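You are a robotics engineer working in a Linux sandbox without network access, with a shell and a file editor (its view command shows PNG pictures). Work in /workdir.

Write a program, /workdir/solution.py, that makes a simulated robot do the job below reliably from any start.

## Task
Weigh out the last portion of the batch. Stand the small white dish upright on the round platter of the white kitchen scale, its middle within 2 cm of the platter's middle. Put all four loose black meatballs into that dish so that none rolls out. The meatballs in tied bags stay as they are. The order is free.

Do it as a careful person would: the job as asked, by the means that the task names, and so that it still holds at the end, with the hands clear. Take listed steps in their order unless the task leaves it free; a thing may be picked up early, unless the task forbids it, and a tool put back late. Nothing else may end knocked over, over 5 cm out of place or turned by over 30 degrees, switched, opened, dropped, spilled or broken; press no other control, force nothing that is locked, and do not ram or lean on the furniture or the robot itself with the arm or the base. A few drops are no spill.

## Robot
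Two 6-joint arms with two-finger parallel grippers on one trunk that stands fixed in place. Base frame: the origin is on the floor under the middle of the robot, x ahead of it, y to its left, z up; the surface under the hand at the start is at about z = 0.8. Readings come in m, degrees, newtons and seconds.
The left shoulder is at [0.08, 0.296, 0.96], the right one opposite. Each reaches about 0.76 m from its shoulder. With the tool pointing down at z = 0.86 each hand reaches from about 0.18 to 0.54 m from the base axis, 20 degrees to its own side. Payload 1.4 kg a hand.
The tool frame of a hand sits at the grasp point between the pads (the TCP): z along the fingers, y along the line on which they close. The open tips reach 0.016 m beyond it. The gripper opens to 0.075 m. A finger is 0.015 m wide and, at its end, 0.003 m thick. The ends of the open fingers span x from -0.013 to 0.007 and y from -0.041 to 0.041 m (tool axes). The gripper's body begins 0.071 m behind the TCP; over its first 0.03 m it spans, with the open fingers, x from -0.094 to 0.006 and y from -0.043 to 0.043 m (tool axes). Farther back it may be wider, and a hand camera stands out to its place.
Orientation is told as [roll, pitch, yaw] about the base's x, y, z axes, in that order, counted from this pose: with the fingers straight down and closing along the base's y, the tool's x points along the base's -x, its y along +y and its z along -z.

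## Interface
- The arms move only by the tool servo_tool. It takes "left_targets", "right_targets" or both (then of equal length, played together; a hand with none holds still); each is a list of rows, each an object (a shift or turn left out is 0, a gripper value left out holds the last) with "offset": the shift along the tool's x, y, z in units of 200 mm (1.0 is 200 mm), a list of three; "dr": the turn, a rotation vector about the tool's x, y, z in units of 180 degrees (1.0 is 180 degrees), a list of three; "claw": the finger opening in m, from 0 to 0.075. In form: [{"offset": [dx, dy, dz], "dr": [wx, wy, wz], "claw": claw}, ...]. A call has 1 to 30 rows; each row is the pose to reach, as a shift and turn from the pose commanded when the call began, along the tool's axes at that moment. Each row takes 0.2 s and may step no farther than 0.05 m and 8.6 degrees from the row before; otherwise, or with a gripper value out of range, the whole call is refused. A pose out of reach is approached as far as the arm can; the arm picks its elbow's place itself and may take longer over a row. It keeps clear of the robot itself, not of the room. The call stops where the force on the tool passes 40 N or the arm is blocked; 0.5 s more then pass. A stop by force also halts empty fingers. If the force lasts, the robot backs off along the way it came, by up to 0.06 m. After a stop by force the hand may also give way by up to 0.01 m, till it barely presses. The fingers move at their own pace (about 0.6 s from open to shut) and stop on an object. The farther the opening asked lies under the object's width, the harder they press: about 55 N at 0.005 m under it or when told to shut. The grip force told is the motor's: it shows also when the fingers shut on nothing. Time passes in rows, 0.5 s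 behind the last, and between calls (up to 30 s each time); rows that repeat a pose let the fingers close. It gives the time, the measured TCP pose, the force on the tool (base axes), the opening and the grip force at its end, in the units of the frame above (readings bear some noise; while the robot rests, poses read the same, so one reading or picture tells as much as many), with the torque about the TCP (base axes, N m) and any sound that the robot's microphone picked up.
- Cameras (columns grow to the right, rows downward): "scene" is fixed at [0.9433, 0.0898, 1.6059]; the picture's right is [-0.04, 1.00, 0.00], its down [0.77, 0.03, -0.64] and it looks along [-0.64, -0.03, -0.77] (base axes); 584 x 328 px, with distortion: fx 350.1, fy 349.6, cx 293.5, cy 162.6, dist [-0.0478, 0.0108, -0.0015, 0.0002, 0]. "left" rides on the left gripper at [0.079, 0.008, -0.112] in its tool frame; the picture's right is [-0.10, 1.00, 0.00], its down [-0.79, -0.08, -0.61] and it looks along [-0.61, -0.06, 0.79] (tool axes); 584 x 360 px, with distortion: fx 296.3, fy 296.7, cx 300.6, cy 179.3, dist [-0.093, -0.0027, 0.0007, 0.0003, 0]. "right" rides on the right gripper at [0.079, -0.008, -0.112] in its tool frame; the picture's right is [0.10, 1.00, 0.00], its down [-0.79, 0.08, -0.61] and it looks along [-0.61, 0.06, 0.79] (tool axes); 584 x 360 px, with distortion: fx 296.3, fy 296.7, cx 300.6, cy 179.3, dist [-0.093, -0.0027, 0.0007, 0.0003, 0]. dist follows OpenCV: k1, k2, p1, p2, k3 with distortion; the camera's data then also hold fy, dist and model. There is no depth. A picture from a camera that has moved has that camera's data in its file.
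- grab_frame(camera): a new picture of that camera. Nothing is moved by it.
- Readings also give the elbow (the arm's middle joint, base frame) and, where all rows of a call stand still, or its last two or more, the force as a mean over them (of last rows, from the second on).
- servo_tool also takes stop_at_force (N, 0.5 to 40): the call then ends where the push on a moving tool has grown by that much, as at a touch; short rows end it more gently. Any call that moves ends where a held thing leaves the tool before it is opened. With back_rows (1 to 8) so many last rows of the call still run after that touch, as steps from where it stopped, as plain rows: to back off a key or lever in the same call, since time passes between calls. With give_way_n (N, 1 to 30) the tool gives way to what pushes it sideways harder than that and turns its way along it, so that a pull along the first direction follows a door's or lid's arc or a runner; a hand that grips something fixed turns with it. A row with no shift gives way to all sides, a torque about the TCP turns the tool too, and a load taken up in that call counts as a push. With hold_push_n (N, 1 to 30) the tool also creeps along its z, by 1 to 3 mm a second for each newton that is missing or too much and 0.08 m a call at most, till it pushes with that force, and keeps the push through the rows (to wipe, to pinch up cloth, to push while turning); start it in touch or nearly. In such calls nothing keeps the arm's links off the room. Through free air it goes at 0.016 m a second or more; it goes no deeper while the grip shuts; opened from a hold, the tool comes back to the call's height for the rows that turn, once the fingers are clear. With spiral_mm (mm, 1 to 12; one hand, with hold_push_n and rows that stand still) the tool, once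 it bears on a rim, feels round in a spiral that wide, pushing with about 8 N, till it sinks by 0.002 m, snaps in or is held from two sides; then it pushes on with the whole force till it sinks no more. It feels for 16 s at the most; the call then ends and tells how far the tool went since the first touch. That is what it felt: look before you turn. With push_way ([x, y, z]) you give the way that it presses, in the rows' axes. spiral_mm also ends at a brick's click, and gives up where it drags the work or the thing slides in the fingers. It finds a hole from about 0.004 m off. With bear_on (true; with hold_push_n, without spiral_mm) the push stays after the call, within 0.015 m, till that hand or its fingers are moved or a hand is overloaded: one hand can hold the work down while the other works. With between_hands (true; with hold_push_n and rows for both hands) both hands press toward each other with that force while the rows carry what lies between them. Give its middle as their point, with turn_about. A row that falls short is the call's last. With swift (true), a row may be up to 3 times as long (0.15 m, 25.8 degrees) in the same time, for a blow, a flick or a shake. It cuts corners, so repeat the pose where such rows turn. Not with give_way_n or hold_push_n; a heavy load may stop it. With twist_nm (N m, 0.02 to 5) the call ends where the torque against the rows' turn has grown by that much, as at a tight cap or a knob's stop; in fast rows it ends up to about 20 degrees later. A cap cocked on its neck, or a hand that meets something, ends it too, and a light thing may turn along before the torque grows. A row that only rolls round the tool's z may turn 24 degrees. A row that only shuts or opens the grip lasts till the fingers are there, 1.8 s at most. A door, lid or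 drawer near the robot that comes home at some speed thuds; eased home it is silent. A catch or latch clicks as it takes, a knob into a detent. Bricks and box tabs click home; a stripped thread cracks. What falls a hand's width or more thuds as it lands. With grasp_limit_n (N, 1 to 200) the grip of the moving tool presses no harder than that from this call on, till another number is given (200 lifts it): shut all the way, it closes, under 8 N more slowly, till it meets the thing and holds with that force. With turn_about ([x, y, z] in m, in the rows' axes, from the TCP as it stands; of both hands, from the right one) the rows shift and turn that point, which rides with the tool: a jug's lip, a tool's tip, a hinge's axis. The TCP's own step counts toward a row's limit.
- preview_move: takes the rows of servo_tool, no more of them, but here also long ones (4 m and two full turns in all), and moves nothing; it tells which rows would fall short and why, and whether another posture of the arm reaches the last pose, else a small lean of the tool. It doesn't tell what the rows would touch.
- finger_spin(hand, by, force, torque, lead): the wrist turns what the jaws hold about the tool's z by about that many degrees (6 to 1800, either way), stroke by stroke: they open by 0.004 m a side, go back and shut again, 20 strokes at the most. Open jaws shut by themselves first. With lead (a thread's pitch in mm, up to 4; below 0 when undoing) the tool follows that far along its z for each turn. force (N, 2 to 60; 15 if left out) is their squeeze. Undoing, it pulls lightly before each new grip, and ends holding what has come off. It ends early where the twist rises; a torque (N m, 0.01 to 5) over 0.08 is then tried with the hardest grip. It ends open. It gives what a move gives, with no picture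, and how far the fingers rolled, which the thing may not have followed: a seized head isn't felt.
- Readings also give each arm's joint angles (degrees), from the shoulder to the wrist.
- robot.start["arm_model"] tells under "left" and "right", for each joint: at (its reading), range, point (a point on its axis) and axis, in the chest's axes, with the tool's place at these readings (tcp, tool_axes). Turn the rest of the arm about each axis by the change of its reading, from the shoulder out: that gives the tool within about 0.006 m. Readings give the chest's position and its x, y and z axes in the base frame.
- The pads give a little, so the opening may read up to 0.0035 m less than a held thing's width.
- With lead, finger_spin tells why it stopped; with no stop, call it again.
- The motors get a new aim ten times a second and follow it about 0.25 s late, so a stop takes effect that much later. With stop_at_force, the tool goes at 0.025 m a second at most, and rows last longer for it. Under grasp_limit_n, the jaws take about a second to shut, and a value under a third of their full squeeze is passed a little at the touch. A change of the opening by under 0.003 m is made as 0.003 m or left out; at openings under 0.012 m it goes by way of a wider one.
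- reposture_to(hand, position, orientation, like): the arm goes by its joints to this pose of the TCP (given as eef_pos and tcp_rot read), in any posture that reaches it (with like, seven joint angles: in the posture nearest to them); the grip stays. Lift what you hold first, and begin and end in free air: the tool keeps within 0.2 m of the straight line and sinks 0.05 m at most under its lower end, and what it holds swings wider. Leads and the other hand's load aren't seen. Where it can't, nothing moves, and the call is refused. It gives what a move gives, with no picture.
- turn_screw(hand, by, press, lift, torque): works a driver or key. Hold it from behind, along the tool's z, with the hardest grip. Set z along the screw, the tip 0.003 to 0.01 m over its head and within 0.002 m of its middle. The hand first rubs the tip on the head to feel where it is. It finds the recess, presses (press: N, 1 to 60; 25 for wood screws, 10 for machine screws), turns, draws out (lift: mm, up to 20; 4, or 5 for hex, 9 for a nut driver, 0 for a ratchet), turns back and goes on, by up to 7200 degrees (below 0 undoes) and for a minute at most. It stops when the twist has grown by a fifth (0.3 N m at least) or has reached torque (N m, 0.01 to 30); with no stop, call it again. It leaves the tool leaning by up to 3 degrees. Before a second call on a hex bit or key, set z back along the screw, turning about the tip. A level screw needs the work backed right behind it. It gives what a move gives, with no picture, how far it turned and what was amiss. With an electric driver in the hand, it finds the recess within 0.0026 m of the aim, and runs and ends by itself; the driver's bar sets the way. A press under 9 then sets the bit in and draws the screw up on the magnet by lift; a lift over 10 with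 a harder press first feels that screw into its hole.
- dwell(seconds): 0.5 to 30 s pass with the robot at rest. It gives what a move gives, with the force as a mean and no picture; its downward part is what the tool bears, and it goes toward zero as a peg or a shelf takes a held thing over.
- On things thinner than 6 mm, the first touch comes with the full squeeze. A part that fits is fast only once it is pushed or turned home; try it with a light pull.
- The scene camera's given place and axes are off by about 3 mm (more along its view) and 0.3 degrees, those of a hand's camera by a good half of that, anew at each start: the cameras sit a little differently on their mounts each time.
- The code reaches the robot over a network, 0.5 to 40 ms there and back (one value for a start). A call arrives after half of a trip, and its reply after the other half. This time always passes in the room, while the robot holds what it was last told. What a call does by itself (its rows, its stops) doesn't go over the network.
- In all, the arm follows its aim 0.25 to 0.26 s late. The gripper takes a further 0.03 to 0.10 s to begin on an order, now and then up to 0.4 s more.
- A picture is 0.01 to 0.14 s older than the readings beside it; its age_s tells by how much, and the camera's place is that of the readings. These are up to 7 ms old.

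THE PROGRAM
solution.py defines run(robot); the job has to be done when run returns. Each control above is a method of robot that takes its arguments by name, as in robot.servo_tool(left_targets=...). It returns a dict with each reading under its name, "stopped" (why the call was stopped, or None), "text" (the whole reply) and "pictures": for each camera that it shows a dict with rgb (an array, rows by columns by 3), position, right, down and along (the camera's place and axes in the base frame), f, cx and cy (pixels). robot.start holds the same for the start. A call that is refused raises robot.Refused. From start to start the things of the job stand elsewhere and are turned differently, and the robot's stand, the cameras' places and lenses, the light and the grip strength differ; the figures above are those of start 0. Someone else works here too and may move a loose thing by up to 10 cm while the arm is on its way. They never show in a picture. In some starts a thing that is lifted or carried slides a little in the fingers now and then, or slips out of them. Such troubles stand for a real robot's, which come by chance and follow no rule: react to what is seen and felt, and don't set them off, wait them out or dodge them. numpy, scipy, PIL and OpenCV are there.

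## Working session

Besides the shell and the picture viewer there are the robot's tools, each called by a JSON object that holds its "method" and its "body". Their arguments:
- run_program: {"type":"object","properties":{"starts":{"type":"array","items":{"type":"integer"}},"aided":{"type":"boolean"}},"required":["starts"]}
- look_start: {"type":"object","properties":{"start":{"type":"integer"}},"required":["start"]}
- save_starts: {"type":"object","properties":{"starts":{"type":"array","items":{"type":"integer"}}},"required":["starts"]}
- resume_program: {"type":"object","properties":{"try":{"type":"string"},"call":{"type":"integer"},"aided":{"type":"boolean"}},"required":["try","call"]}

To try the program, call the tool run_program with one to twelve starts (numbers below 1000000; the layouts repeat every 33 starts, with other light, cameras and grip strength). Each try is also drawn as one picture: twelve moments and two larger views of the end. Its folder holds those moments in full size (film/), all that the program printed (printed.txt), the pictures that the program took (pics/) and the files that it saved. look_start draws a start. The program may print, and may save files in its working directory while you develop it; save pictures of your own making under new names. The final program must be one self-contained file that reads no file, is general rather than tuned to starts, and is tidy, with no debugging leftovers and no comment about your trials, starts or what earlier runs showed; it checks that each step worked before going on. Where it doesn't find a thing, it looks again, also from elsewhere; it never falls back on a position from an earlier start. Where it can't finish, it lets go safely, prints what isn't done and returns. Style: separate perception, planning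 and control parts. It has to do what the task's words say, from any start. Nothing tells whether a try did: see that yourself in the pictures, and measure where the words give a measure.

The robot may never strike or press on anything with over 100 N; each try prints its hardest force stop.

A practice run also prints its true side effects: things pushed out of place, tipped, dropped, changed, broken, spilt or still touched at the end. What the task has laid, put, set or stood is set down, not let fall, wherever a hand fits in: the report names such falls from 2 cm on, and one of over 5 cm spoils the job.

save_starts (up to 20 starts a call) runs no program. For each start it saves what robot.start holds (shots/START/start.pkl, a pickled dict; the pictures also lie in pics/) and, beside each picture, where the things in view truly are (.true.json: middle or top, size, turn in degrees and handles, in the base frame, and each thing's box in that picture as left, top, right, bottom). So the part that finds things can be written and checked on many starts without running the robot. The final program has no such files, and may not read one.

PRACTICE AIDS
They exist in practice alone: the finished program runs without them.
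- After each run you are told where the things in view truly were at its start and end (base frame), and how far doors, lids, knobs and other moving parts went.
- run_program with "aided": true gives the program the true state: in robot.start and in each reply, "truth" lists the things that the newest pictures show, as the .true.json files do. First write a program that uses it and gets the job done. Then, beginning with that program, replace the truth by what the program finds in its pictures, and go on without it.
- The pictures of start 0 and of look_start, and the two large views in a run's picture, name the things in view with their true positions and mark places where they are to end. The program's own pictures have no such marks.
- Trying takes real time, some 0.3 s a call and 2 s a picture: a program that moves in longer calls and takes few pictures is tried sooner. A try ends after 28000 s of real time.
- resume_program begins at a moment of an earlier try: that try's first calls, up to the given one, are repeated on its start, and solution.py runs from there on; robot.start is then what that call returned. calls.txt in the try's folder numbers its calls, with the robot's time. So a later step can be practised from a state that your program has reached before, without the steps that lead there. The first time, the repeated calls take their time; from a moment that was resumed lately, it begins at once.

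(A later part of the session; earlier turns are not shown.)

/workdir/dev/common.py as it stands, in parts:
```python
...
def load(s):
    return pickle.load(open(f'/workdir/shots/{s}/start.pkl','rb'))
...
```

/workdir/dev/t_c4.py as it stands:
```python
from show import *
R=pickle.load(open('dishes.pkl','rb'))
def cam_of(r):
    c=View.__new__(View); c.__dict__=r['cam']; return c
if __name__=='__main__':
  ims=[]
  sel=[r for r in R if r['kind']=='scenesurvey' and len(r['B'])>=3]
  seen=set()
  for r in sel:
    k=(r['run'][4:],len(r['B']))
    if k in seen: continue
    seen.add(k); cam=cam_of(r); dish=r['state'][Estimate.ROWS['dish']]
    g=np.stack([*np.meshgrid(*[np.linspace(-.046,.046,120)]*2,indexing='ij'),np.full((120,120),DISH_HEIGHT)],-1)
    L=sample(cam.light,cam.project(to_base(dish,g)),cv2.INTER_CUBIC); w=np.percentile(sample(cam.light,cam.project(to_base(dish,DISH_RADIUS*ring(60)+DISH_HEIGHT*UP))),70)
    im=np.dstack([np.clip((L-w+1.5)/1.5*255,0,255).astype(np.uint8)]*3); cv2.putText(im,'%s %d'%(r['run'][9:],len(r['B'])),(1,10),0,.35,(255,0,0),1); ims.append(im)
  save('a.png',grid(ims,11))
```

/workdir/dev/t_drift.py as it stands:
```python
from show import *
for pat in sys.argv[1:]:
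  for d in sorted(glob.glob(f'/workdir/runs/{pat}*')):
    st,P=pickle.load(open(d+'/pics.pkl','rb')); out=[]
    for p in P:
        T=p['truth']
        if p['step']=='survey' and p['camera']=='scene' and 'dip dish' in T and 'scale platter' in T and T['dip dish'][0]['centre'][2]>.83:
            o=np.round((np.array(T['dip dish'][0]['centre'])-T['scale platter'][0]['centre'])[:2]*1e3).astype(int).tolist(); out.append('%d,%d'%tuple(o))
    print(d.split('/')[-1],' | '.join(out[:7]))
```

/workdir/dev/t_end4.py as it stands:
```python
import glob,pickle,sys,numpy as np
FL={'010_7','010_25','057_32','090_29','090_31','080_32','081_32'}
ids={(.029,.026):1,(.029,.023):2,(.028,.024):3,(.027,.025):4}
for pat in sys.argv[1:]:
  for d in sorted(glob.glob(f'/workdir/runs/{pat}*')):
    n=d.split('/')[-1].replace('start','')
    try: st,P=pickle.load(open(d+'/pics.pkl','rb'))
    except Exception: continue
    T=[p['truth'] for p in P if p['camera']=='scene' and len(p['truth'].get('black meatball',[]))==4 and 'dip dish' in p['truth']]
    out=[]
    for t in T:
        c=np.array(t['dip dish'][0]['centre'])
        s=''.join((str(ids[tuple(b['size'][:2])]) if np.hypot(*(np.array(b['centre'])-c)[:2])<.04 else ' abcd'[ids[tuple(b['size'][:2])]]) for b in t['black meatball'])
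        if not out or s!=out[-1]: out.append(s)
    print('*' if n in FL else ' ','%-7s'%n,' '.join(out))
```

{"method": "run_program", "body": {"starts": [8,12,13,14,15,16,17,18,19,20,21], "aided": true}}

```text
start 8: the program ran to its end; ended at 298 s after 214 calls; force stops 0; side effects: none; picture: runs/099_start8/film.png
truly, at the start (base frame, m): dip dish middle [0.36, 0.141, 0.815], turned 152.0 degrees; scale platter middle [0.565, -0.08, 0.834], turned -90.0 degrees; black meatball middle [0.646, 0.17, 0.814], turned -14.0 degrees; black meatball middle [0.675, 0.115, 0.814], turned -173.0 degrees; black meatball middle [0.639, 0.229, 0.814], turned 145.0 degrees; black meatball middle [0.688, 0.226, 0.815], turned -56.0 degrees; light key middle [0.449, -0.136, 0.828], slid to -0.0 (shut 0.0, open 0.001); tare key middle [0.449, -0.114, 0.828], slid to -0.0 (shut 0.0, open 0.001); power key middle [0.449, -0.092, 0.828], slid to -0.0 (shut 0.0, open 0.001); kitchen scale middle [0.53, -0.08, 0.816], turned -90.0 degrees; zip bag of flour middle [0.643, -0.53, 0.828], turned -76.0 degrees; zip bag of flour middle [0.651, -0.536, 0.82], turned -83.0 degrees; zip bag of flour middle [0.659, -0.542, 0.812], turned -93.0 degrees; zip bag of flour middle [0.667, -0.546, 0.804], turned -86.0 degrees; tied meatball bag middle [0.762, -0.267, 0.839], turned -90.0 degrees; pack of plastic bags middle [0.769, -0.413, 0.811], turned -92.0 degrees
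truly, at the end (base frame, m): dip dish middle [0.565, -0.08, 0.853], turned 62.0 degrees; scale platter middle [0.565, -0.08, 0.834], turned -90.0 degrees; black meatball middle [0.576, -0.097, 0.86], turned -78.0 degrees; black meatball middle [0.572, -0.068, 0.857], turned -129.0 degrees; black meatball middle [0.547, -0.068, 0.86], turned 105.0 degrees; black meatball middle [0.549, -0.095, 0.859], turned -52.0 degrees; power key middle [0.449, -0.092, 0.828], slid to -0.0 (shut 0.0, open 0.001); tare key middle [0.449, -0.114, 0.828], slid to -0.0 (shut 0.0, open 0.001); kitchen scale middle [0.53, -0.08, 0.816], turned -90.0 degrees; light key middle [0.449, -0.136, 0.828], slid to -0.0 (shut 0.0, open 0.001); zip bag of flour middle [0.643, -0.53, 0.828], turned -76.0 degrees; zip bag of flour middle [0.651, -0.536, 0.82], turned -83.0 degrees
truly, parts that move: light key slides from 0 (shut) to 1 (open) mm: -0 at the start, -0 to -0 on the way, -0 at the end; tare key slides from 0 (shut) to 1 (open) mm: -0 at the start, -0 to -0 on the way, -0 at the end; power key slides from 0 (shut) to 1 (open) mm: -0 at the start, -0 to -0 on the way, -0 at the end
Done: the dish stands on the platter with all the meatballs.

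start 12: the program ran to its end; ended at 289 s after 207 calls; force stops 0; side effects: none; picture: runs/099_start12/film.png
truly, at the start (base frame, m): dip dish middle [0.48, 0.196, 0.815], turned 2.0 degrees; scale platter middle [0.515, -0.08, 0.834], turned -90.0 degrees; black meatball middle [0.596, 0.17, 0.814], turned -14.0 degrees; black meatball middle [0.625, 0.115, 0.814], turned -173.0 degrees; black meatball middle [0.589, 0.229, 0.814], turned 145.0 degrees; black meatball middle [0.638, 0.226, 0.815], turned -56.0 degrees; power key middle [0.399, -0.092, 0.828], slid to -0.0 (shut 0.0, open 0.001); tare key middle [0.399, -0.114, 0.828], slid to -0.0 (shut 0.0, open 0.001); light key middle [0.399, -0.136, 0.828], slid to -0.0 (shut 0.0, open 0.001); kitchen scale middle [0.48, -0.08, 0.816], turned -90.0 degrees; freezer lid middle [0.318, 0.79, 0.908], turned to -0.0 degrees (shut 0.0, open 85.0)
truly, at the end (base frame, m): dip dish middle [0.518, -0.089, 0.853], turned -109.0 degrees; scale platter middle [0.515, -0.08, 0.834], turned -90.0 degrees; black meatball middle [0.518, -0.108, 0.859], turned -125.0 degrees; black meatball middle [0.537, -0.087, 0.857], turned -116.0 degrees; black meatball middle [0.518, -0.07, 0.86], turned 107.0 degrees; black meatball middle [0.5, -0.089, 0.859], turned -58.0 degrees; power key middle [0.399, -0.092, 0.828], slid to -0.0 (shut 0.0, open 0.001); light key middle [0.399, -0.136, 0.828], slid to -0.0 (shut 0.0, open 0.001); kitchen scale middle [0.48, -0.08, 0.816], turned -90.0 degrees; tare key middle [0.399, -0.114, 0.828], slid to -0.0 (shut 0.0, open 0.001); zip bag of flour middle [0.593, -0.53, 0.828], turned -76.0 degrees; steel tray middle [0.709, 0.18, 0.824], turned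 -93.0 degrees
truly, parts that move: power key slides from 0 (shut) to 1 (open) mm: -0 at the start, -0 to -0 on the way, -0 at the end; tare key slides from 0 (shut) to 1 (open) mm: -0 at the start, -0 to -0 on the way, -0 at the end; light key slides from 0 (shut) to 1 (open) mm: -0 at the start, -0 to -0 on the way, -0 at the end; freezer lid turns from 0 (shut) to 85 (open) degrees: -0 at the start, -0 to -0 on the way, -0 at the end
Done: the dish stands on the platter with all the meatballs.

start 13: the program ran to its end; ended at 255 s after 189 calls; force stops 0; side effects: none; picture: runs/099_start13/film.png
truly, at the start (base frame, m): dip dish middle [0.361, 0.075, 0.815], turned -7.0 degrees; scale platter middle [0.465, -0.08, 0.834], turned -90.0 degrees; black meatball middle [0.546, 0.17, 0.814], turned -14.0 degrees; black meatball middle [0.575, 0.115, 0.814], turned -173.0 degrees; black meatball middle [0.539, 0.229, 0.814], turned 145.0 degrees; black meatball middle [0.588, 0.226, 0.815], turned -56.0 degrees; power key middle [0.349, -0.092, 0.828], slid to -0.0 (shut 0.0, open 0.001); tare key middle [0.349, -0.114, 0.828], slid to -0.0 (shut 0.0, open 0.001); light key middle [0.349, -0.136, 0.828], slid to -0.0 (shut 0.0, open 0.001); kitchen scale middle [0.43, -0.08, 0.816], turned -90.0 degrees; steel tray middle [0.659, 0.18, 0.825], turned -93.0 degrees
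truly, at the end (base frame, m): dip dish middle [0.465, -0.081, 0.853], turned 54.0 degrees; scale platter middle [0.465, -0.08, 0.834], turned -90.0 degrees; black meatball middle [0.452, -0.096, 0.86], turned 37.0 degrees; black meatball middle [0.48, -0.096, 0.859], turned -148.0 degrees; black meatball middle [0.482, -0.071, 0.858], turned 157.0 degrees; black meatball middle [0.451, -0.065, 0.859], turned -113.0 degrees; power key middle [0.349, -0.092, 0.828], slid to -0.0 (shut 0.0, open 0.001); light key middle [0.349, -0.136, 0.828], slid to -0.0 (shut 0.0, open 0.001); kitchen scale middle [0.43, -0.08, 0.816], turned -90.0 degrees; tare key middle [0.349, -0.114, 0.828], slid to -0.0 (shut 0.0, open 0.001); zip bag of flour middle [0.543, -0.53, 0.828], turned -76.0 degrees; zip bag of flour middle [0.551, -0.536, 0.82], turned -83.0 degrees; steel tray middle [0.659, 0.18, 0.824], turned -93.0 degrees; zip bag of flour middle [0.559, -0.542, 0.812], turned -93.0 degrees; zip bag of flour middle [0.567, -0.546, 0.804], turned -86.0 degrees; pack of plastic bags middle [0.669, -0.413, 0.811], turned -92.0 degrees
truly, parts that move: power key slides from 0 (shut) to 1 (open) mm: -0 at the start, -0 to -0 on the way, -0 at the end; tare key slides from 0 (shut) to 1 (open) mm: -0 at the start, -0 to -0 on the way, -0 at the end; light key slides from 0 (shut) to 1 (open) mm: -0 at the start, -0 to -0 on the way, -0 at the end
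Done: the dish stands on the platter with all the meatballs.

start 14: the program ran to its end; ended at 315 s after 237 calls; force stops 0; side effects: none; picture: runs/099_start14/film.png
truly, at the start (base frame, m): dip dish middle [0.383, 0.105, 0.815], turned 90.0 degrees; scale platter middle [0.465, -0.03, 0.834], turned -90.0 degrees; black meatball middle [0.546, 0.22, 0.814], turned -14.0 degrees; black meatball middle [0.575, 0.165, 0.814], turned -173.0 degrees; black meatball middle [0.539, 0.279, 0.814], turned 145.0 degrees; black meatball middle [0.588, 0.276, 0.815], turned -56.0 degrees; light key middle [0.349, -0.086, 0.828], slid to -0.0 (shut 0.0, open 0.001); zip bag of flour middle [0.543, -0.48, 0.828], turned -76.0 degrees; tare key middle [0.349, -0.064, 0.828], slid to -0.0 (shut 0.0, open 0.001); zip bag of flour middle [0.551, -0.486, 0.82], turned -83.0 degrees; zip bag of flour middle [0.559, -0.492, 0.812], turned -93.0 degrees; power key middle [0.349, -0.042, 0.828], slid to -0.0 (shut 0.0, open 0.001); zip bag of flour middle [0.567, -0.496, 0.804], turned -86.0 degrees; kitchen scale middle [0.43, -0.03, 0.816], turned -90.0 degrees; tied meatball bag middle [0.662, -0.217, 0.839], turned -90.0 degrees; pack of plastic bags middle [0.669, -0.363, 0.811], turned -92.0 degrees
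truly, at the end (base frame, m): dip dish middle [0.468, -0.033, 0.853], turned 124.0 degrees; scale platter middle [0.465, -0.03, 0.834], turned -90.0 degrees; black meatball middle [0.48, -0.049, 0.859], turned -25.0 degrees; black meatball middle [0.458, -0.022, 0.857], turned -166.0 degrees; black meatball middle [0.488, -0.024, 0.859], turned 161.0 degrees; black meatball middle [0.455, -0.048, 0.86], turned 1.0 degrees; steel tray middle [0.659, 0.23, 0.824], turned -93.0 degrees; zip bag of flour middle [0.543, -0.48, 0.828], turned -76.0 degrees; zip bag of flour middle [0.551, -0.486, 0.82], turned -83.0 degrees; zip bag of flour middle [0.559, -0.492, 0.812], turned -93.0 degrees; light key middle [0.349, -0.086, 0.828], slid to -0.0 (shut 0.0, open 0.001); zip bag of flour middle [0.567, -0.496, 0.804], turned -86.0 degrees; tare key middle [0.349, -0.064, 0.828], slid to -0.0 (shut 0.0, open 0.001); power key middle [0.349, -0.042, 0.828], slid to -0.0 (shut 0.0, open 0.001); kitchen scale middle [0.43, -0.03, 0.816], turned -90.0 degrees; pack of plastic bags middle [0.669, -0.363, 0.811], turned -92.0 degrees
truly, parts that move: light key slides from 0 (shut) to 1 (open) mm: -0 at the start, -0 to -0 on the way, -0 at the end; tare key slides from 0 (shut) to 1 (open) mm: -0 at the start, -0 to -0 on the way, -0 at the end; power key slides from 0 (shut) to 1 (open) mm: -0 at the start, -0 to -0 on the way, -0 at the end
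Not done: only 3 of the 4 meatballs are seen in the dish.

start 15: the program ran to its end; ended at 275 s after 207 calls; force stops 0; side effects: none; picture: runs/099_start15/film.png
truly, at the start (base frame, m): dip dish middle [0.322, 0.118, 0.815], turned -98.0 degrees; scale platter middle [0.515, -0.08, 0.834], turned -90.0 degrees; black meatball middle [0.596, 0.17, 0.814], turned -14.0 degrees; black meatball middle [0.625, 0.115, 0.814], turned -173.0 degrees; black meatball middle [0.589, 0.229, 0.814], turned 145.0 degrees; black meatball middle [0.638, 0.226, 0.815], turned -56.0 degrees; light key middle [0.399, -0.136, 0.828], slid to -0.0 (shut 0.0, open 0.001); tare key middle [0.399, -0.114, 0.828], slid to -0.0 (shut 0.0, open 0.001); power key middle [0.399, -0.092, 0.828], slid to -0.0 (shut 0.0, open 0.001); kitchen scale middle [0.48, -0.08, 0.816], turned -90.0 degrees; zip bag of flour middle [0.593, -0.53, 0.828], turned -76.0 degrees; zip bag of flour middle [0.601, -0.536, 0.82], turned -83.0 degrees; tied meatball bag middle [0.712, -0.267, 0.839], turned -90.0 degrees; zip bag of flour middle [0.609, -0.542, 0.812], turned -93.0 degrees; zip bag of flour middle [0.617, -0.546, 0.804], turned -86.0 degrees; pack of plastic bags middle [0.719, -0.413, 0.811], turned -92.0 degrees
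truly, at the end (base frame, m): dip dish middle [0.518, -0.081, 0.853], turned -20.0 degrees; scale platter middle [0.515, -0.08, 0.834], turned -90.0 degrees; black meatball middle [0.521, -0.1, 0.859], turned -58.0 degrees; black meatball middle [0.538, -0.077, 0.857], turned -104.0 degrees; black meatball middle [0.508, -0.065, 0.858], turned 115.0 degrees; black meatball middle [0.497, -0.089, 0.859], turned -46.0 degrees; power key middle [0.399, -0.092, 0.828], slid to -0.0 (shut 0.0, open 0.001); tare key middle [0.399, -0.114, 0.828], slid to -0.0 (shut 0.0, open 0.001); kitchen scale middle [0.48, -0.08, 0.816], turned -90.0 degrees; light key middle [0.399, -0.136, 0.828], slid to -0.0 (shut 0.0, open 0.001); zip bag of flour middle [0.593, -0.53, 0.828], turned -76.0 degrees; zip bag of flour middle [0.601, -0.536, 0.82], turned -83.0 degrees; zip bag of flour middle [0.609, -0.542, 0.812], turned -93.0 degrees; steel tray middle [0.709, 0.18, 0.824], turned -93.0 degrees
truly, parts that move: light key slides from 0 (shut) to 1 (open) mm: -0 at the start, -0 to -0 on the way, -0 at the end; tare key slides from 0 (shut) to 1 (open) mm: -0 at the start, -0 to -0 on the way, -0 at the end; power key slides from 0 (shut) to 1 (open) mm: -0 at the start, -0 to -0 on the way, -0 at the end
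Done: the dish stands on the platter with all the meatballs.

start 16: the program ran to its end; ended at 275 s after 203 calls; force stops 0; side effects: none; picture: runs/099_start16/film.png
truly, at the start (base frame, m): dip dish middle [0.426, 0.128, 0.815], turned -103.0 degrees; scale platter middle [0.465, -0.08, 0.834], turned -90.0 degrees; black meatball middle [0.546, 0.17, 0.814], turned -14.0 degrees; black meatball middle [0.575, 0.115, 0.814], turned -173.0 degrees; black meatball middle [0.539, 0.229, 0.814], turned 145.0 degrees; black meatball middle [0.588, 0.226, 0.815], turned -56.0 degrees; light key middle [0.349, -0.136, 0.828], slid to -0.0 (shut 0.0, open 0.001); tare key middle [0.349, -0.114, 0.828], slid to -0.0 (shut 0.0, open 0.001); power key middle [0.349, -0.092, 0.828], slid to -0.0 (shut 0.0, open 0.001); kitchen scale middle [0.43, -0.08, 0.816], turned -90.0 degrees; tied meatball bag middle [0.662, -0.267, 0.839], turned -90.0 degrees; zip bag of flour middle [0.543, -0.53, 0.828], turned -76.0 degrees; zip bag of flour middle [0.551, -0.536, 0.82], turned -83.0 degrees; zip bag of flour middle [0.559, -0.542, 0.812], turned -93.0 degrees; pack of plastic bags middle [0.669, -0.413, 0.811], turned -92.0 degrees; zip bag of flour middle [0.567, -0.546, 0.804], turned -86.0 degrees
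truly, at the end (base frame, m): dip dish middle [0.468, -0.082, 0.853], turned 169.0 degrees; scale platter middle [0.465, -0.08, 0.834], turned -90.0 degrees; black meatball middle [0.458, -0.098, 0.859], turned 33.0 degrees; black meatball middle [0.485, -0.096, 0.86], turned -164.0 degrees; black meatball middle [0.482, -0.07, 0.859], turned 157.0 degrees; black meatball middle [0.453, -0.071, 0.86], turned -88.0 degrees; power key middle [0.349, -0.092, 0.828], slid to -0.0 (shut 0.0, open 0.001); kitchen scale middle [0.43, -0.08, 0.816], turned -90.0 degrees; light key middle [0.349, -0.136, 0.828], slid to -0.0 (shut 0.0, open 0.001); tare key middle [0.349, -0.114, 0.828], slid to -0.0 (shut 0.0, open 0.001); zip bag of flour middle [0.543, -0.53, 0.828], turned -76.0 degrees; zip bag of flour middle [0.551, -0.536, 0.82], turned -83.0 degrees; steel tray middle [0.659, 0.18, 0.824], turned -93.0 degrees; zip bag of flour middle [0.559, -0.542, 0.812], turned -93.0 degrees; zip bag of flour middle [0.567, -0.546, 0.804], turned -86.0 degrees; pack of plastic bags middle [0.669, -0.413, 0.811], turned -92.0 degrees
truly, parts that move: light key slides from 0 (shut) to 1 (open) mm: -0 at the start, -0 to -0 on the way, -0 at the end; tare key slides from 0 (shut) to 1 (open) mm: -0 at the start, -0 to -0 on the way, -0 at the end; power key slides from 0 (shut) to 1 (open) mm: -0 at the start, -0 to -0 on the way, -0 at the end
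Done: the dish stands on the platter with all the meatballs.

start 17: the program ran to its end; ended at 277 s after 211 calls; force stops 0; side effects: none; picture: runs/099_start17/film.png
truly, at the start (base frame, m): dip dish middle [0.39, 0.253, 0.815], turned -49.0 degrees; scale platter middle [0.465, -0.08, 0.834], turned -90.0 degrees; black meatball middle [0.546, 0.17, 0.814], turned -14.0 degrees; black meatball middle [0.575, 0.115, 0.814], turned -173.0 degrees; black meatball middle [0.539, 0.229, 0.814], turned 145.0 degrees; black meatball middle [0.588, 0.226, 0.815], turned -56.0 degrees; light key middle [0.349, -0.136, 0.828], slid to -0.0 (shut 0.0, open 0.001); tare key middle [0.349, -0.114, 0.828], slid to -0.0 (shut 0.0, open 0.001); power key middle [0.349, -0.092, 0.828], slid to -0.0 (shut 0.0, open 0.001); kitchen scale middle [0.43, -0.08, 0.816], turned -90.0 degrees; tied meatball bag middle [0.662, -0.267, 0.839], turned -90.0 degrees; zip bag of flour middle [0.543, -0.53, 0.828], turned -76.0 degrees; zip bag of flour middle [0.551, -0.536, 0.82], turned -83.0 degrees; zip bag of flour middle [0.559, -0.542, 0.812], turned -93.0 degrees; pack of plastic bags middle [0.669, -0.413, 0.811], turned -92.0 degrees; zip bag of flour middle [0.567, -0.546, 0.804], turned -86.0 degrees
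truly, at the end (base frame, m): dip dish middle [0.465, -0.085, 0.853], turned -149.0 degrees; scale platter middle [0.465, -0.08, 0.834], turned -90.0 degrees; black meatball middle [0.457, -0.102, 0.859], turned 57.0 degrees; black meatball middle [0.481, -0.097, 0.859], turned -125.0 degrees; black meatball middle [0.481, -0.071, 0.859], turned 161.0 degrees; black meatball middle [0.45, -0.075, 0.859], turned -100.0 degrees; power key middle [0.349, -0.092, 0.828], slid to -0.0 (shut 0.0, open 0.001); light key middle [0.349, -0.136, 0.828], slid to -0.0 (shut 0.0, open 0.001); kitchen scale middle [0.43, -0.08, 0.816], turned -90.0 degrees; tare key middle [0.349, -0.114, 0.828], slid to -0.0 (shut 0.0, open 0.001); zip bag of flour middle [0.543, -0.53, 0.828], turned -76.0 degrees; zip bag of flour middle [0.551, -0.536, 0.82], turned -83.0 degrees; zip bag of flour middle [0.559, -0.542, 0.812], turned -93.0 degrees; steel tray middle [0.659, 0.18, 0.824], turned -93.0 degrees; zip bag of flour middle [0.567, -0.546, 0.804], turned -86.0 degrees; pack of plastic bags middle [0.669, -0.413, 0.811], turned -92.0 degrees
truly, parts that move: light key slides from 0 (shut) to 1 (open) mm: -0 at the start, -0 to -0 on the way, -0 at the end; tare key slides from 0 (shut) to 1 (open) mm: -0 at the start, -0 to -0 on the way, -0 at the end; power key slides from 0 (shut) to 1 (open) mm: -0 at the start, -0 to -0 on the way, -0 at the end
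Done: the dish stands on the platter with all the meatballs.

start 18: the program ran to its end; ended at 276 s after 198 calls; force stops 0; side effects: none; picture: runs/099_start18/film.png
truly, at the start (base frame, m): dip dish middle [0.354, 0.196, 0.815], turned -33.0 degrees; scale platter middle [0.515, -0.08, 0.834], turned -90.0 degrees; black meatball middle [0.596, 0.17, 0.814], turned -14.0 degrees; black meatball middle [0.625, 0.115, 0.814], turned -173.0 degrees; black meatball middle [0.589, 0.229, 0.814], turned 145.0 degrees; black meatball middle [0.638, 0.226, 0.815], turned -56.0 degrees; light key middle [0.399, -0.136, 0.828], slid to -0.0 (shut 0.0, open 0.001); tare key middle [0.399, -0.114, 0.828], slid to -0.0 (shut 0.0, open 0.001); power key middle [0.399, -0.092, 0.828], slid to -0.0 (shut 0.0, open 0.001); kitchen scale middle [0.48, -0.08, 0.816], turned -90.0 degrees; zip bag of flour middle [0.593, -0.53, 0.828], turned -76.0 degrees; zip bag of flour middle [0.601, -0.536, 0.82], turned -83.0 degrees; tied meatball bag middle [0.712, -0.267, 0.839], turned -90.0 degrees; zip bag of flour middle [0.609, -0.542, 0.812], turned -93.0 degrees; zip bag of flour middle [0.617, -0.546, 0.804], turned -86.0 degrees; pack of plastic bags middle [0.719, -0.413, 0.811], turned -92.0 degrees
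truly, at the end (base frame, m): dip dish middle [0.516, -0.087, 0.853], turned -153.0 degrees; scale platter middle [0.515, -0.08, 0.834], turned -90.0 degrees; black meatball middle [0.518, -0.105, 0.859], turned -101.0 degrees; black meatball middle [0.535, -0.084, 0.858], turned 131.0 degrees; black meatball middle [0.513, -0.066, 0.858], turned 53.0 degrees; black meatball middle [0.496, -0.089, 0.859], turned -64.0 degrees; power key middle [0.399, -0.092, 0.828], slid to -0.0 (shut 0.0, open 0.001); kitchen scale middle [0.48, -0.08, 0.816], turned -90.0 degrees; tare key middle [0.399, -0.114, 0.828], slid to -0.0 (shut 0.0, open 0.001); light key middle [0.399, -0.136, 0.828], slid to -0.0 (shut 0.0, open 0.001); zip bag of flour middle [0.593, -0.53, 0.828], turned -76.0 degrees; zip bag of flour middle [0.601, -0.536, 0.82], turned -83.0 degrees; steel tray middle [0.709, 0.18, 0.824], turned -93.0 degrees; zip bag of flour middle [0.609, -0.542, 0.812], turned -93.0 degrees; zip bag of flour middle [0.617, -0.546, 0.804], turned -86.0 degrees
truly, parts that move: light key slides from 0 (shut) to 1 (open) mm: -0 at the start, -0 to -0 on the way, -0 at the end; tare key slides from 0 (shut) to 1 (open) mm: -0 at the start, -0 to -0 on the way, -0 at the end; power key slides from 0 (shut) to 1 (open) mm: -0 at the start, -0 to -0 on the way, -0 at the end
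Done: the dish stands on the platter with all the meatballs.

start 19: the program ran to its end; ended at 292 s after 221 calls; force stops 0; side effects: none; picture: runs/099_start19/film.png
truly, at the start (base frame, m): dip dish middle [0.33, 0.088, 0.815], turned -37.0 degrees; scale platter middle [0.515, -0.08, 0.834], turned -90.0 degrees; black meatball middle [0.596, 0.17, 0.814], turned -14.0 degrees; black meatball middle [0.625, 0.115, 0.814], turned -173.0 degrees; black meatball middle [0.589, 0.229, 0.814], turned 145.0 degrees; black meatball middle [0.638, 0.226, 0.815], turned -56.0 degrees; power key middle [0.399, -0.092, 0.828], slid to -0.0 (shut 0.0, open 0.001); tare key middle [0.399, -0.114, 0.828], slid to -0.0 (shut 0.0, open 0.001); light key middle [0.399, -0.136, 0.828], slid to -0.0 (shut 0.0, open 0.001); kitchen scale middle [0.48, -0.08, 0.816], turned -90.0 degrees; steel tray middle [0.709, 0.18, 0.825], turned -93.0 degrees
truly, at the end (base frame, m): dip dish middle [0.518, -0.081, 0.853], turned 44.0 degrees; scale platter middle [0.515, -0.08, 0.834], turned -90.0 degrees; black meatball middle [0.51, -0.097, 0.859], turned -131.0 degrees; black meatball middle [0.537, -0.085, 0.858], turned -138.0 degrees; black meatball middle [0.525, -0.064, 0.86], turned -146.0 degrees; black meatball middle [0.5, -0.071, 0.859], turned -83.0 degrees; power key middle [0.399, -0.092, 0.828], slid to -0.0 (shut 0.0, open 0.001); kitchen scale middle [0.48, -0.08, 0.816], turned -90.0 degrees; tare key middle [0.399, -0.114, 0.828], slid to -0.0 (shut 0.0, open 0.001); light key middle [0.399, -0.136, 0.828], slid to -0.0 (shut 0.0, open 0.001); zip bag of flour middle [0.593, -0.53, 0.828], turned -76.0 degrees; steel tray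 middle [0.709, 0.18, 0.824], turned -93.0 degrees; zip bag of flour middle [0.601, -0.536, 0.82], turned -83.0 degrees; zip bag of flour middle [0.609, -0.542, 0.812], turned -93.0 degrees; zip bag of flour middle [0.617, -0.546, 0.804], turned -86.0 degrees
truly, parts that move: power key slides from 0 (shut) to 1 (open) mm: -0 at the start, -0 to -0 on the way, -0 at the end; tare key slides from 0 (shut) to 1 (open) mm: -0 at the start, -0 to -0 on the way, -0 at the end; light key slides from 0 (shut) to 1 (open) mm: -0 at the start, -0 to -0 on the way, -0 at the end
Done: the dish stands on the platter with all the meatballs.

start 20: the program ran to its end; ended at 270 s after 185 calls; force stops 0; side effects: none; picture: runs/099_start20/film.png
truly, at the start (base frame, m): dip dish middle [0.432, 0.148, 0.815], turned 145.0 degrees; scale platter middle [0.515, -0.08, 0.834], turned -90.0 degrees; black meatball middle [0.596, 0.17, 0.814], turned -14.0 degrees; black meatball middle [0.625, 0.115, 0.814], turned -173.0 degrees; black meatball middle [0.589, 0.229, 0.814], turned 145.0 degrees; black meatball middle [0.638, 0.226, 0.815], turned -56.0 degrees; light key middle [0.399, -0.136, 0.828], slid to -0.0 (shut 0.0, open 0.001); tare key middle [0.399, -0.114, 0.828], slid to -0.0 (shut 0.0, open 0.001); power key middle [0.399, -0.092, 0.828], slid to -0.0 (shut 0.0, open 0.001); kitchen scale middle [0.48, -0.08, 0.816], turned -90.0 degrees; zip bag of flour middle [0.593, -0.53, 0.828], turned -76.0 degrees; zip bag of flour middle [0.601, -0.536, 0.82], turned -83.0 degrees; tied meatball bag middle [0.712, -0.267, 0.839], turned -90.0 degrees; zip bag of flour middle [0.609, -0.542, 0.812], turned -93.0 degrees; zip bag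 of flour middle [0.617, -0.546, 0.804], turned -86.0 degrees; pack of plastic bags middle [0.719, -0.413, 0.811], turned -92.0 degrees
truly, at the end (base frame, m): dip dish middle [0.516, -0.085, 0.853], turned 28.0 degrees; scale platter middle [0.515, -0.08, 0.834], turned -90.0 degrees; black meatball middle [0.503, -0.096, 0.859], turned 34.0 degrees; black meatball middle [0.532, -0.1, 0.86], turned -144.0 degrees; black meatball middle [0.533, -0.075, 0.86], turned 173.0 degrees; black meatball middle [0.504, -0.069, 0.86], turned -117.0 degrees; power key middle [0.399, -0.092, 0.828], slid to -0.0 (shut 0.0, open 0.001); tare key middle [0.399, -0.114, 0.828], slid to -0.0 (shut 0.0, open 0.001); kitchen scale middle [0.48, -0.08, 0.816], turned -90.0 degrees; light key middle [0.399, -0.136, 0.828], slid to -0.0 (shut 0.0, open 0.001); zip bag of flour middle [0.593, -0.53, 0.828], turned -76.0 degrees; zip bag of flour middle [0.601, -0.536, 0.82], turned -83.0 degrees; zip bag of flour middle [0.609, -0.542, 0.812], turned -93.0 degrees; steel tray middle [0.709, 0.18, 0.824], turned -93.0 degrees; zip bag of flour middle [0.617, -0.546, 0.804], turned -86.0 degrees
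truly, parts that move: light key slides from 0 (shut) to 1 (open) mm: -0 at the start, -0 to -0 on the way, -0 at the end; tare key slides from 0 (shut) to 1 (open) mm: -0 at the start, -0 to -0 on the way, -0 at the end; power key slides from 0 (shut) to 1 (open) mm: -0 at the start, -0 to -0 on the way, -0 at the end
Done: the dish stands on the platter with all the meatballs.

start 21: the program ran to its end; ended at 263 s after 195 calls; force stops 0; side effects: none; picture: runs/099_start21/film.png
truly, at the start (base frame, m): dip dish middle [0.41, 0.15, 0.815], turned 68.0 degrees; scale platter middle [0.465, -0.08, 0.834], turned -90.0 degrees; black meatball middle [0.546, 0.17, 0.814], turned -14.0 degrees; black meatball middle [0.575, 0.115, 0.814], turned -173.0 degrees; black meatball middle [0.539, 0.229, 0.814], turned 145.0 degrees; black meatball middle [0.588, 0.226, 0.815], turned -56.0 degrees; power key middle [0.349, -0.092, 0.828], slid to -0.0 (shut 0.0, open 0.001); tare key middle [0.349, -0.114, 0.828], slid to -0.0 (shut 0.0, open 0.001); light key middle [0.349, -0.136, 0.828], slid to -0.0 (shut 0.0, open 0.001); kitchen scale middle [0.43, -0.08, 0.816], turned -90.0 degrees; steel tray middle [0.659, 0.18, 0.825], turned -93.0 degrees
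truly, at the end (base frame, m): dip dish middle [0.464, -0.081, 0.853], turned -8.0 degrees; scale platter middle [0.465, -0.08, 0.834], turned -90.0 degrees; black meatball middle [0.447, -0.09, 0.859], turned 29.0 degrees; black meatball middle [0.469, -0.1, 0.859], turned -161.0 degrees; black meatball middle [0.483, -0.08, 0.858], turned 161.0 degrees; black meatball middle [0.457, -0.062, 0.859], turned -98.0 degrees; power key middle [0.349, -0.092, 0.828], slid to -0.0 (shut 0.0, open 0.001); kitchen scale middle [0.43, -0.08, 0.816], turned -90.0 degrees; light key middle [0.349, -0.136, 0.828], slid to -0.0 (shut 0.0, open 0.001); tare key middle [0.349, -0.114, 0.828], slid to -0.0 (shut 0.0, open 0.001); zip bag of flour middle [0.543, -0.53, 0.828], turned -76.0 degrees; zip bag of flour middle [0.551, -0.536, 0.82], turned -83.0 degrees; steel tray middle [0.659, 0.18, 0.824], turned -93.0 degrees; zip bag of flour middle [0.559, -0.542, 0.812], turned -93.0 degrees; zip bag of flour middle [0.567, -0.546, 0.804], turned -86.0 degrees; pack of plastic bags middle [0.669, -0.413, 0.811], turned -92.0 degrees
truly, parts that move: power key slides from 0 (shut) to 1 (open) mm: -0 at the start, -0 to -0 on the way, -0 at the end; tare key slides from 0 (shut) to 1 (open) mm: -0 at the start, -0 to -0 on the way, -0 at the end; light key slides from 0 (shut) to 1 (open) mm: -0 at the start, -0 to -0 on the way, -0 at the end
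Done: the dish stands on the platter with all the meatballs.
```

```bash
cd /workdir/dev; python3 t_end4.py 099_; python3 t_drift.py 099_; grep -H SETBACK ../runs/099_*/dbg.txt; grep -n "in dish\|balls \|==" ../runs/099_start14/dbg.txt | tail -42; cat t_v.py; cat t_c9.py; cat t_cache.py
```

```text
  099_12  abcd a2cd 12cd 12c4 1234
  099_13  abcd a2cd 12cd 12c4 1234
  099_14  abcd a2cd 12cd 12c4 1234
  099_15  abcd a2cd 12cd 12c4 1234
  099_16  abcd a2cd 12cd 12c4 1234
  099_17  abcd a2cd 12cd 12c4 1234
  099_18  abcd a2cd 12cd 12c4 1234
  099_19  abcd a2cd 12cd 12c4 1234
  099_20  abcd a2cd 12cd 12c4 1234
  099_21  abcd a2cd 12cd 12c4 1234
  099_8   abcd a2cd 12cd 12c4 1234
099_start12 1,-5 | 3,-8 | 3,-9 | 3,-9 | 3,-9
099_start13 0,-1 | 0,-1 | 0,-1 | 0,-1 | 0,-1
099_start14 3,-3 | 3,-3 | 3,-3 | 3,-3 | 3,-3 | 3,-3 | 3,-3
099_start15 3,-1 | 3,-1 | 3,-1 | 3,-1 | 3,-1
099_start16 3,-2 | 3,-2 | 3,-2 | 3,-2 | 3,-2
099_start17 -1,-5 | 0,-5 | 0,-5 | 0,-5 | 0,-5
099_start18 2,-7 | 2,-7 | 2,-7 | 2,-7 | 1,-7
099_start19 3,-1 | 3,-1 | 3,-1 | 3,-1 | 3,-1
099_start20 -1,-3 | 1,-5 | 1,-5 | 1,-5 | 1,-5
099_start21 -1,-1 | -1,-1 | -1,-1 | -1,-1 | -1,-1
099_start8 -2,2 | -1,1 | 0,0 | 0,0 | 0,0
87:  84.7 == serve_ball call 63
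99:  98.1 == survey call 71
104: 102.1   balls tray [[587, 273, 815], [545, 217, 815], [538, 276, 814]]
105: 102.1   balls tray [[546, 218, 814], [587, 273, 814], [541, 276, 814]]
106: 102.1   in dish [[-6, 4]]
107: 102.1 == take_ball call 75
145: 142.1 == serve_ball call 108
157: 155.1 == survey call 116
162: 159.1   balls tray [[587, 273, 815], [538, 276, 814]]
163: 159.1   balls tray [[588, 273, 814], [542, 276, 815]]
164: 159.1   in dish [[12, -10], [-10, 16]]
165: 159.1 == take_ball call 120
207: 201.4 == serve_ball call 157
220: 219.3 == survey call 166
225: 223.5   balls tray [[538, 275, 814]]
226: 223.5   balls tray []
227: 223.5   in dish [[-8, -14], [18, -16], [-12, 12]]
228: 223.5 == take_ball call 170
270: 266.2 == serve_ball call 207
282: 283.1 == survey call 215
287: 286.8   balls tray []
288: 286.8   balls tray []
289: 286.8   in dish [[18, 2], [-6, 10], [-12, -14]]
290: 286.8   balls strays []
294: 290.9   balls tray []
295: 290.9   balls tray []
296: 290.9   balls strays []
300: 295.2   balls tray []
301: 295.2   balls tray []
302: 295.2   balls strays []
306: 299.3   balls tray []
307: 299.3   balls tray []
308: 299.3   balls strays []
312: 304.7   balls tray []
313: 304.7   balls tray []
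314: 304.7   balls strays []
318: 309.2   balls tray []
319: 309.2   balls tray []
320: 309.2   balls strays []
324: 314.4   balls tray []
325: 314.4   balls tray []
326: 314.4   balls strays []
from show import *
st,P=read(sys.argv[1]); ims=[]
for i in map(int,sys.argv[2:]):
    p=P[i]; E,v=restore(st,p); cam=E.camera(v); c=E['dish'][:3]+.02*UP; u=cam.project(c); r=cam.scale(c)*.085
    box=[int(max(0,x)) for x in (u[0]-r,u[1]-r,u[0]+r,u[1]+r)]; k=340/(2*r)
    ims.append(zoom(p['picture']['rgb'],box,k,1.3)); ims.append(overlay(p['picture']['rgb'],E,v,['dish'],k,box,1.3,extra=p['balls']))
save('a.png',grid(ims,4))
from t_c4 import *
import collections,time
from multiprocessing import Pool
def one(r):
    return len(r['B']),len(find_balls_in_dish({'dish':r['state'][Estimate.ROWS['dish']]},cam_of(r),4)),r['run'],r['i']
if __name__=='__main__':
  S=[r for r in R if r['kind']=='scenesurvey']; t=time.time()
  with Pool(2) as pool: O=pool.map(one,S)
  print(sorted(collections.Counter(o[:2] for o in O).items()),(time.time()-t)*2/len(S)); print([o for o in O if o[0]!=o[1]])
from show import *
from multiprocessing import Pool
def one(run):
  st,P=read(run); out=[]; T=None
  for a,p in enumerate(P):
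    if p['camera']=='scene' and p['truth'].get('dip dish'): T=p['truth']
    if not ('dish' in p['known'] and T and p['step'] in ('survey','serve_ball')): continue
    if p['step']=='serve_ball' and p['camera']=='scene': continue
    c=np.array(T['dip dish'][0]['centre']); B=np.array([b['centre'] for b in T['black meatball']])
    B=B[np.linalg.norm((B-c)[:,:2],axis=1)<.04]-c
    E,v=restore(st,p); cam=E.camera(v)
    if abs(E['dish'][2]+.015-c[2])>.01: continue
    if cam.sees(to_base(E['dish'],DISH_RADIUS*ring(20)+DISH_HEIGHT*UP)).mean()<.9: continue
    cam=copy.copy(cam); u=cam.project(E['dish'][:3]+.02*UP); r=cam.scale(E['dish'][:3])*.09
    x0,y0=[int(max(0,x)) for x in u-r]; x1,y1=(u+r).astype(int)
    cam.light=cam.light[y0:y1,x0:x1].copy(); cam.free=cam.free[y0:y1,x0:x1].copy(); cam.centre=cam.centre-[x0,y0]
    out.append(dict(run=run,i=a,kind=p['camera']+p['step'],B=B,cam=cam.__dict__,state=E.state))
  return out
if __name__=='__main__':
  import os,collections
  runs=[os.path.basename(d) for pat in sys.argv[1:] for d in sorted(glob.glob('/workdir/runs/'+pat+'*'))]
  with Pool(2) as pool: R=sum(pool.map(one,runs),[])
  pickle.dump(R,open('dishes.pkl','wb')); print(collections.Counter((r['kind'],len(r['B'])) for r in R))
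```

```bash
cd /workdir/dev; sed -n 282,330p ../runs/099_start14/dbg.txt | grep LOOK; N=$(sed -n 282,330p ../runs/099_start14/dbg.txt | grep LOOK | head -4 | sed 's/.*#\([0-9]*\) .*/\1/' | tr '\n' ' '); python3 t_v.py 099_start14 $N; cat t_c4.py | head -30; cat show.py
```

```text
 286.8 LOOK #30 scene arm [-0.2  0.1 -0.1] 0.1deg d[-1.8, 1.2, 0.1] d0.87 s0.78 t0.72 
 286.8 LOOK #31 left arm [-1.  -2.1  2. ] 0.4deg d[2.4, -1.9, 0.2] f0.44 / d0.90 s0.84 t0.77 
 290.9 LOOK #32 scene arm [-0.  -0.1 -0.1] 0.0deg d[-2.2, 1.8, 0.1] d1.00 s0.72 t0.72 
 290.9 LOOK #33 left arm [-0.6  0.8 -1.9] 0.1deg d[1.2, -0.8, 0.1] f0.52 / d0.92 t0.60 / d0.93 t0.56 
 295.2 LOOK #34 scene arm [-0.1  0.1 -0.1] 0.0deg d[-1.2, 0.8, 0.0] d0.88 s0.77 t0.73 
 295.2 LOOK #35 left arm [-0.1 -0.5  1.5] 0.3deg  f0.67 / t0.87 
 299.3 LOOK #36 scene arm [-0. -0.  0.] 0.0deg d[-0.1, 0.2, -0.0] d0.90 s0.80 t0.72 
 299.3 LOOK #37 left arm [ 0.3  0.3 -2. ] 0.3deg d[1.6, -0.6, 0.1] f0.79 / d0.93 t0.55 / d0.93 t0.58 
 304.7 LOOK #38 scene arm [-0.1  0.1 -0.2] 0.0deg d[-1.4, 0.5, 0.0] d0.88 s0.77 t0.72 
 304.7 LOOK #39 left arm [ 0.2 -1.1  3.2] 0.4deg d[1.5, -1.5, 0.2] f0.21 / d0.88 s0.79 t0.80 
 309.2 LOOK #40 scene arm [ 0.1 -0.2  0. ] 0.0deg d[-1.3, 1.4, 0.1] d0.87 s0.77 t0.72 
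 309.2 LOOK #41 left arm [-0.3  0.7 -1.6] 0.2deg d[2.0, -0.8, 0.1] f0.62 / d0.85 s0.89 t0.54 / d0.87 s0.88 t0.56 
 314.4 LOOK #42 scene arm [ 0.  -0.1 -0.1] 0.0deg d[-1.9, 0.7, 0.1] d0.88 s0.76 t0.73 
 314.4 LOOK #43 left arm [-0.6  0.1  1.3] 0.4deg  f0.48 / t0.89 
from show import *
R=pickle.load(open('dishes.pkl','rb'))
def cam_of(r):
    c=View.__new__(View); c.__dict__=r['cam']; return c
if __name__=='__main__':
  ims=[]
  sel=[r for r in R if r['kind']=='scenesurvey' and len(r['B'])>=3]
  seen=set()
  for r in sel:
    k=(r['run'][4:],len(r['B']))
    if k in seen: continue
    seen.add(k); cam=cam_of(r); dish=r['state'][Estimate.ROWS['dish']]
    g=np.stack([*np.meshgrid(*[np.linspace(-.046,.046,120)]*2,indexing='ij'),np.full((120,120),DISH_HEIGHT)],-1)
    L=sample(cam.light,cam.project(to_base(dish,g)),cv2.INTER_CUBIC); w=np.percentile(sample(cam.light,cam.project(to_base(dish,DISH_RADIUS*ring(60)+DISH_HEIGHT*UP))),70)
    im=np.dstack([np.clip((L-w+1.5)/1.5*255,0,255).astype(np.uint8)]*3); cv2.putText(im,'%s %d'%(r['run'][9:],len(r['B'])),(1,10),0,.35,(255,0,0),1); ims.append(im)
  save('a.png',grid(ims,11))
import sys,glob
from common import *
exec(source('abc'))
def read(run):
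    import os
    d=f'/workdir/runs/{run}' if os.path.isdir(f'/workdir/runs/{run}') else glob.glob(f'/workdir/runs/{run}*')[0]; st,P=pickle.load(open(d+'/pics.pkl','rb'))
    for p in P: p['picture']['rgb']=cv2.imdecode(p['picture']['rgb'],1); p['free']=cv2.imdecode(p['free'],0)
    return st,P
def restore(st,p):
    E=Estimate(Kinematics(st,'left')); E.state=p['state'].copy(); E.cov=p['cov'].copy(); E.known=set(p['known'])
    v=View(p['picture'],p['q'] if p['camera']=='left' else None); v.free=p['free']
    if p['camera']=='left':
        t,A=E.kinematics.forward(p['q']); v=v.placed(*p.get('mount',((v.position-t)@A,A.T@v.axes)))
    return E,v
if __name__=='__main__':
    st,P=read(sys.argv[1]); ims=[]; raw='raw' in sys.argv
    for i in [int(a) for a in sys.argv[2:] if a.lstrip('-').isdigit()]:
        p=P[i]; E,v=restore(st,p); im=p['picture']['rgb'].copy() if raw or not E.known else overlay(p['picture']['rgb'],E,v,sorted(E.known),1,extra=p['balls'])
        cv2.putText(im,f"{i} {p['step']}",(3,im.shape[0]-6),0,.5,(255,255,0),1); ims.append(im)
    save('a.png',grid(ims,3 if len(ims)>4 else 2))
```

View /workdir/view/a.png

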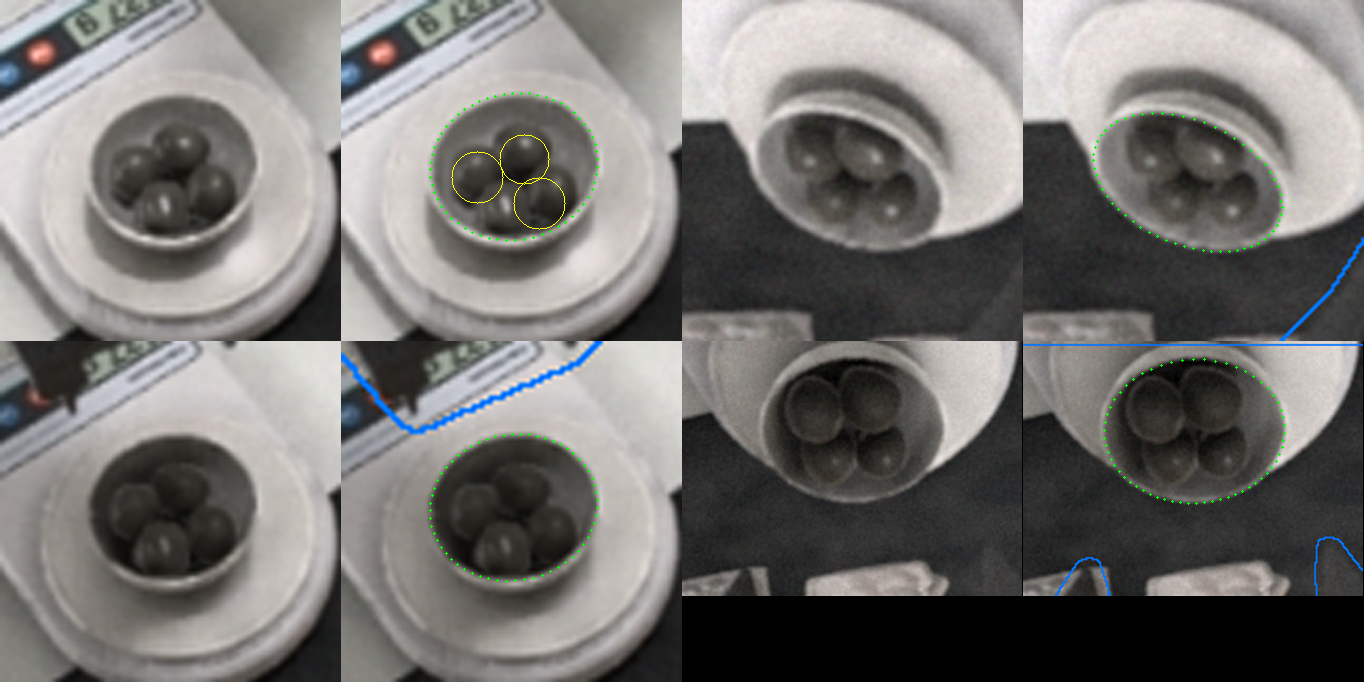

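```bash
cd /workdir/dev; ls -d ../runs/09* | sed 's/.*runs.//' | cut -c1-3 | uniq -c | tr '\n' ' '; python3 - <<'P'
import pickle,collections
R=pickle.load(open('dishes.pkl','rb')); print(collections.Counter((r['kind'],len(r['B'])) for r in R)); print(sorted({r['run'][:3] for r in R}))
P
cat t_c11.py | head -40
```

```text
      6 090       3 091       1 092       1 093       1 094       1 095       1 096       1 097      12 098      11 099 Counter({('scenesurvey', 0): 118, ('scenesurvey', 4): 91, ('scenesurvey', 3): 78, ('leftsurvey', 0): 66, ('leftsurvey', 4): 58, ('leftsurvey', 3): 55, ('leftserve_ball', 0): 53, ('scenesurvey', 2): 50, ('scenesurvey', 1): 42, ('leftsurvey', 2): 41, ('leftserve_ball', 1): 25, ('leftserve_ball', 3): 18, ('leftserve_ball', 2): 13, ('leftsurvey', 1): 6})
['044', '045', '052', '057', '070', '090', '098']
from t_c4 import *
import show
from multiprocessing import Pool
src=open('src/c_eyes.py').read(); src=src[src.index('def find_balls_in_dish'):src.index('def cover_hand')]
src=src[:src.index('    return spots[max(')]+"    return [max([dark @ covers[c].any(0) for c in trials if len(c)==n],default=0)/price*.37 for n in range(5)]\n"
S={}
for r in R:
    if r['kind']=='scenesurvey': S.setdefault((r['run'],len(r['B']),r['i']//40),r)
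S=list(S.values())
def test(v):
    off,low,gap,st=v
    g=dict(show.__dict__); exec(src.replace('0.41','%g'%off).replace('0.2, -1, 1','0.2, %g, 1'%low).replace('1.9 *','%g *'%gap).replace('::9','::%d'%st),g); lo=[];hi=[]
    for r in S:
        G=g['find_balls_in_dish']({'dish':r['state'][Estimate.ROWS['dish']]},cam_of(r),4); n=len(r['B']); t='(%s/%d)'%(r['run'][9:],n)
        if n: hi.append('%.2f'%min((G[n]-G[k])/(n-k) for k in range(n))+t)
        if n<4: lo.append('%.2f'%max((G[k]-G[n])/(k-n) for k in range(n+1,5))+t)
    return v,*sorted(lo)[-4:],'|',*sorted(hi)[:4]
if __name__=='__main__':
  with Pool(2) as pool:
    for o in pool.imap(test,eval(sys.argv[1])): print(*o)
```

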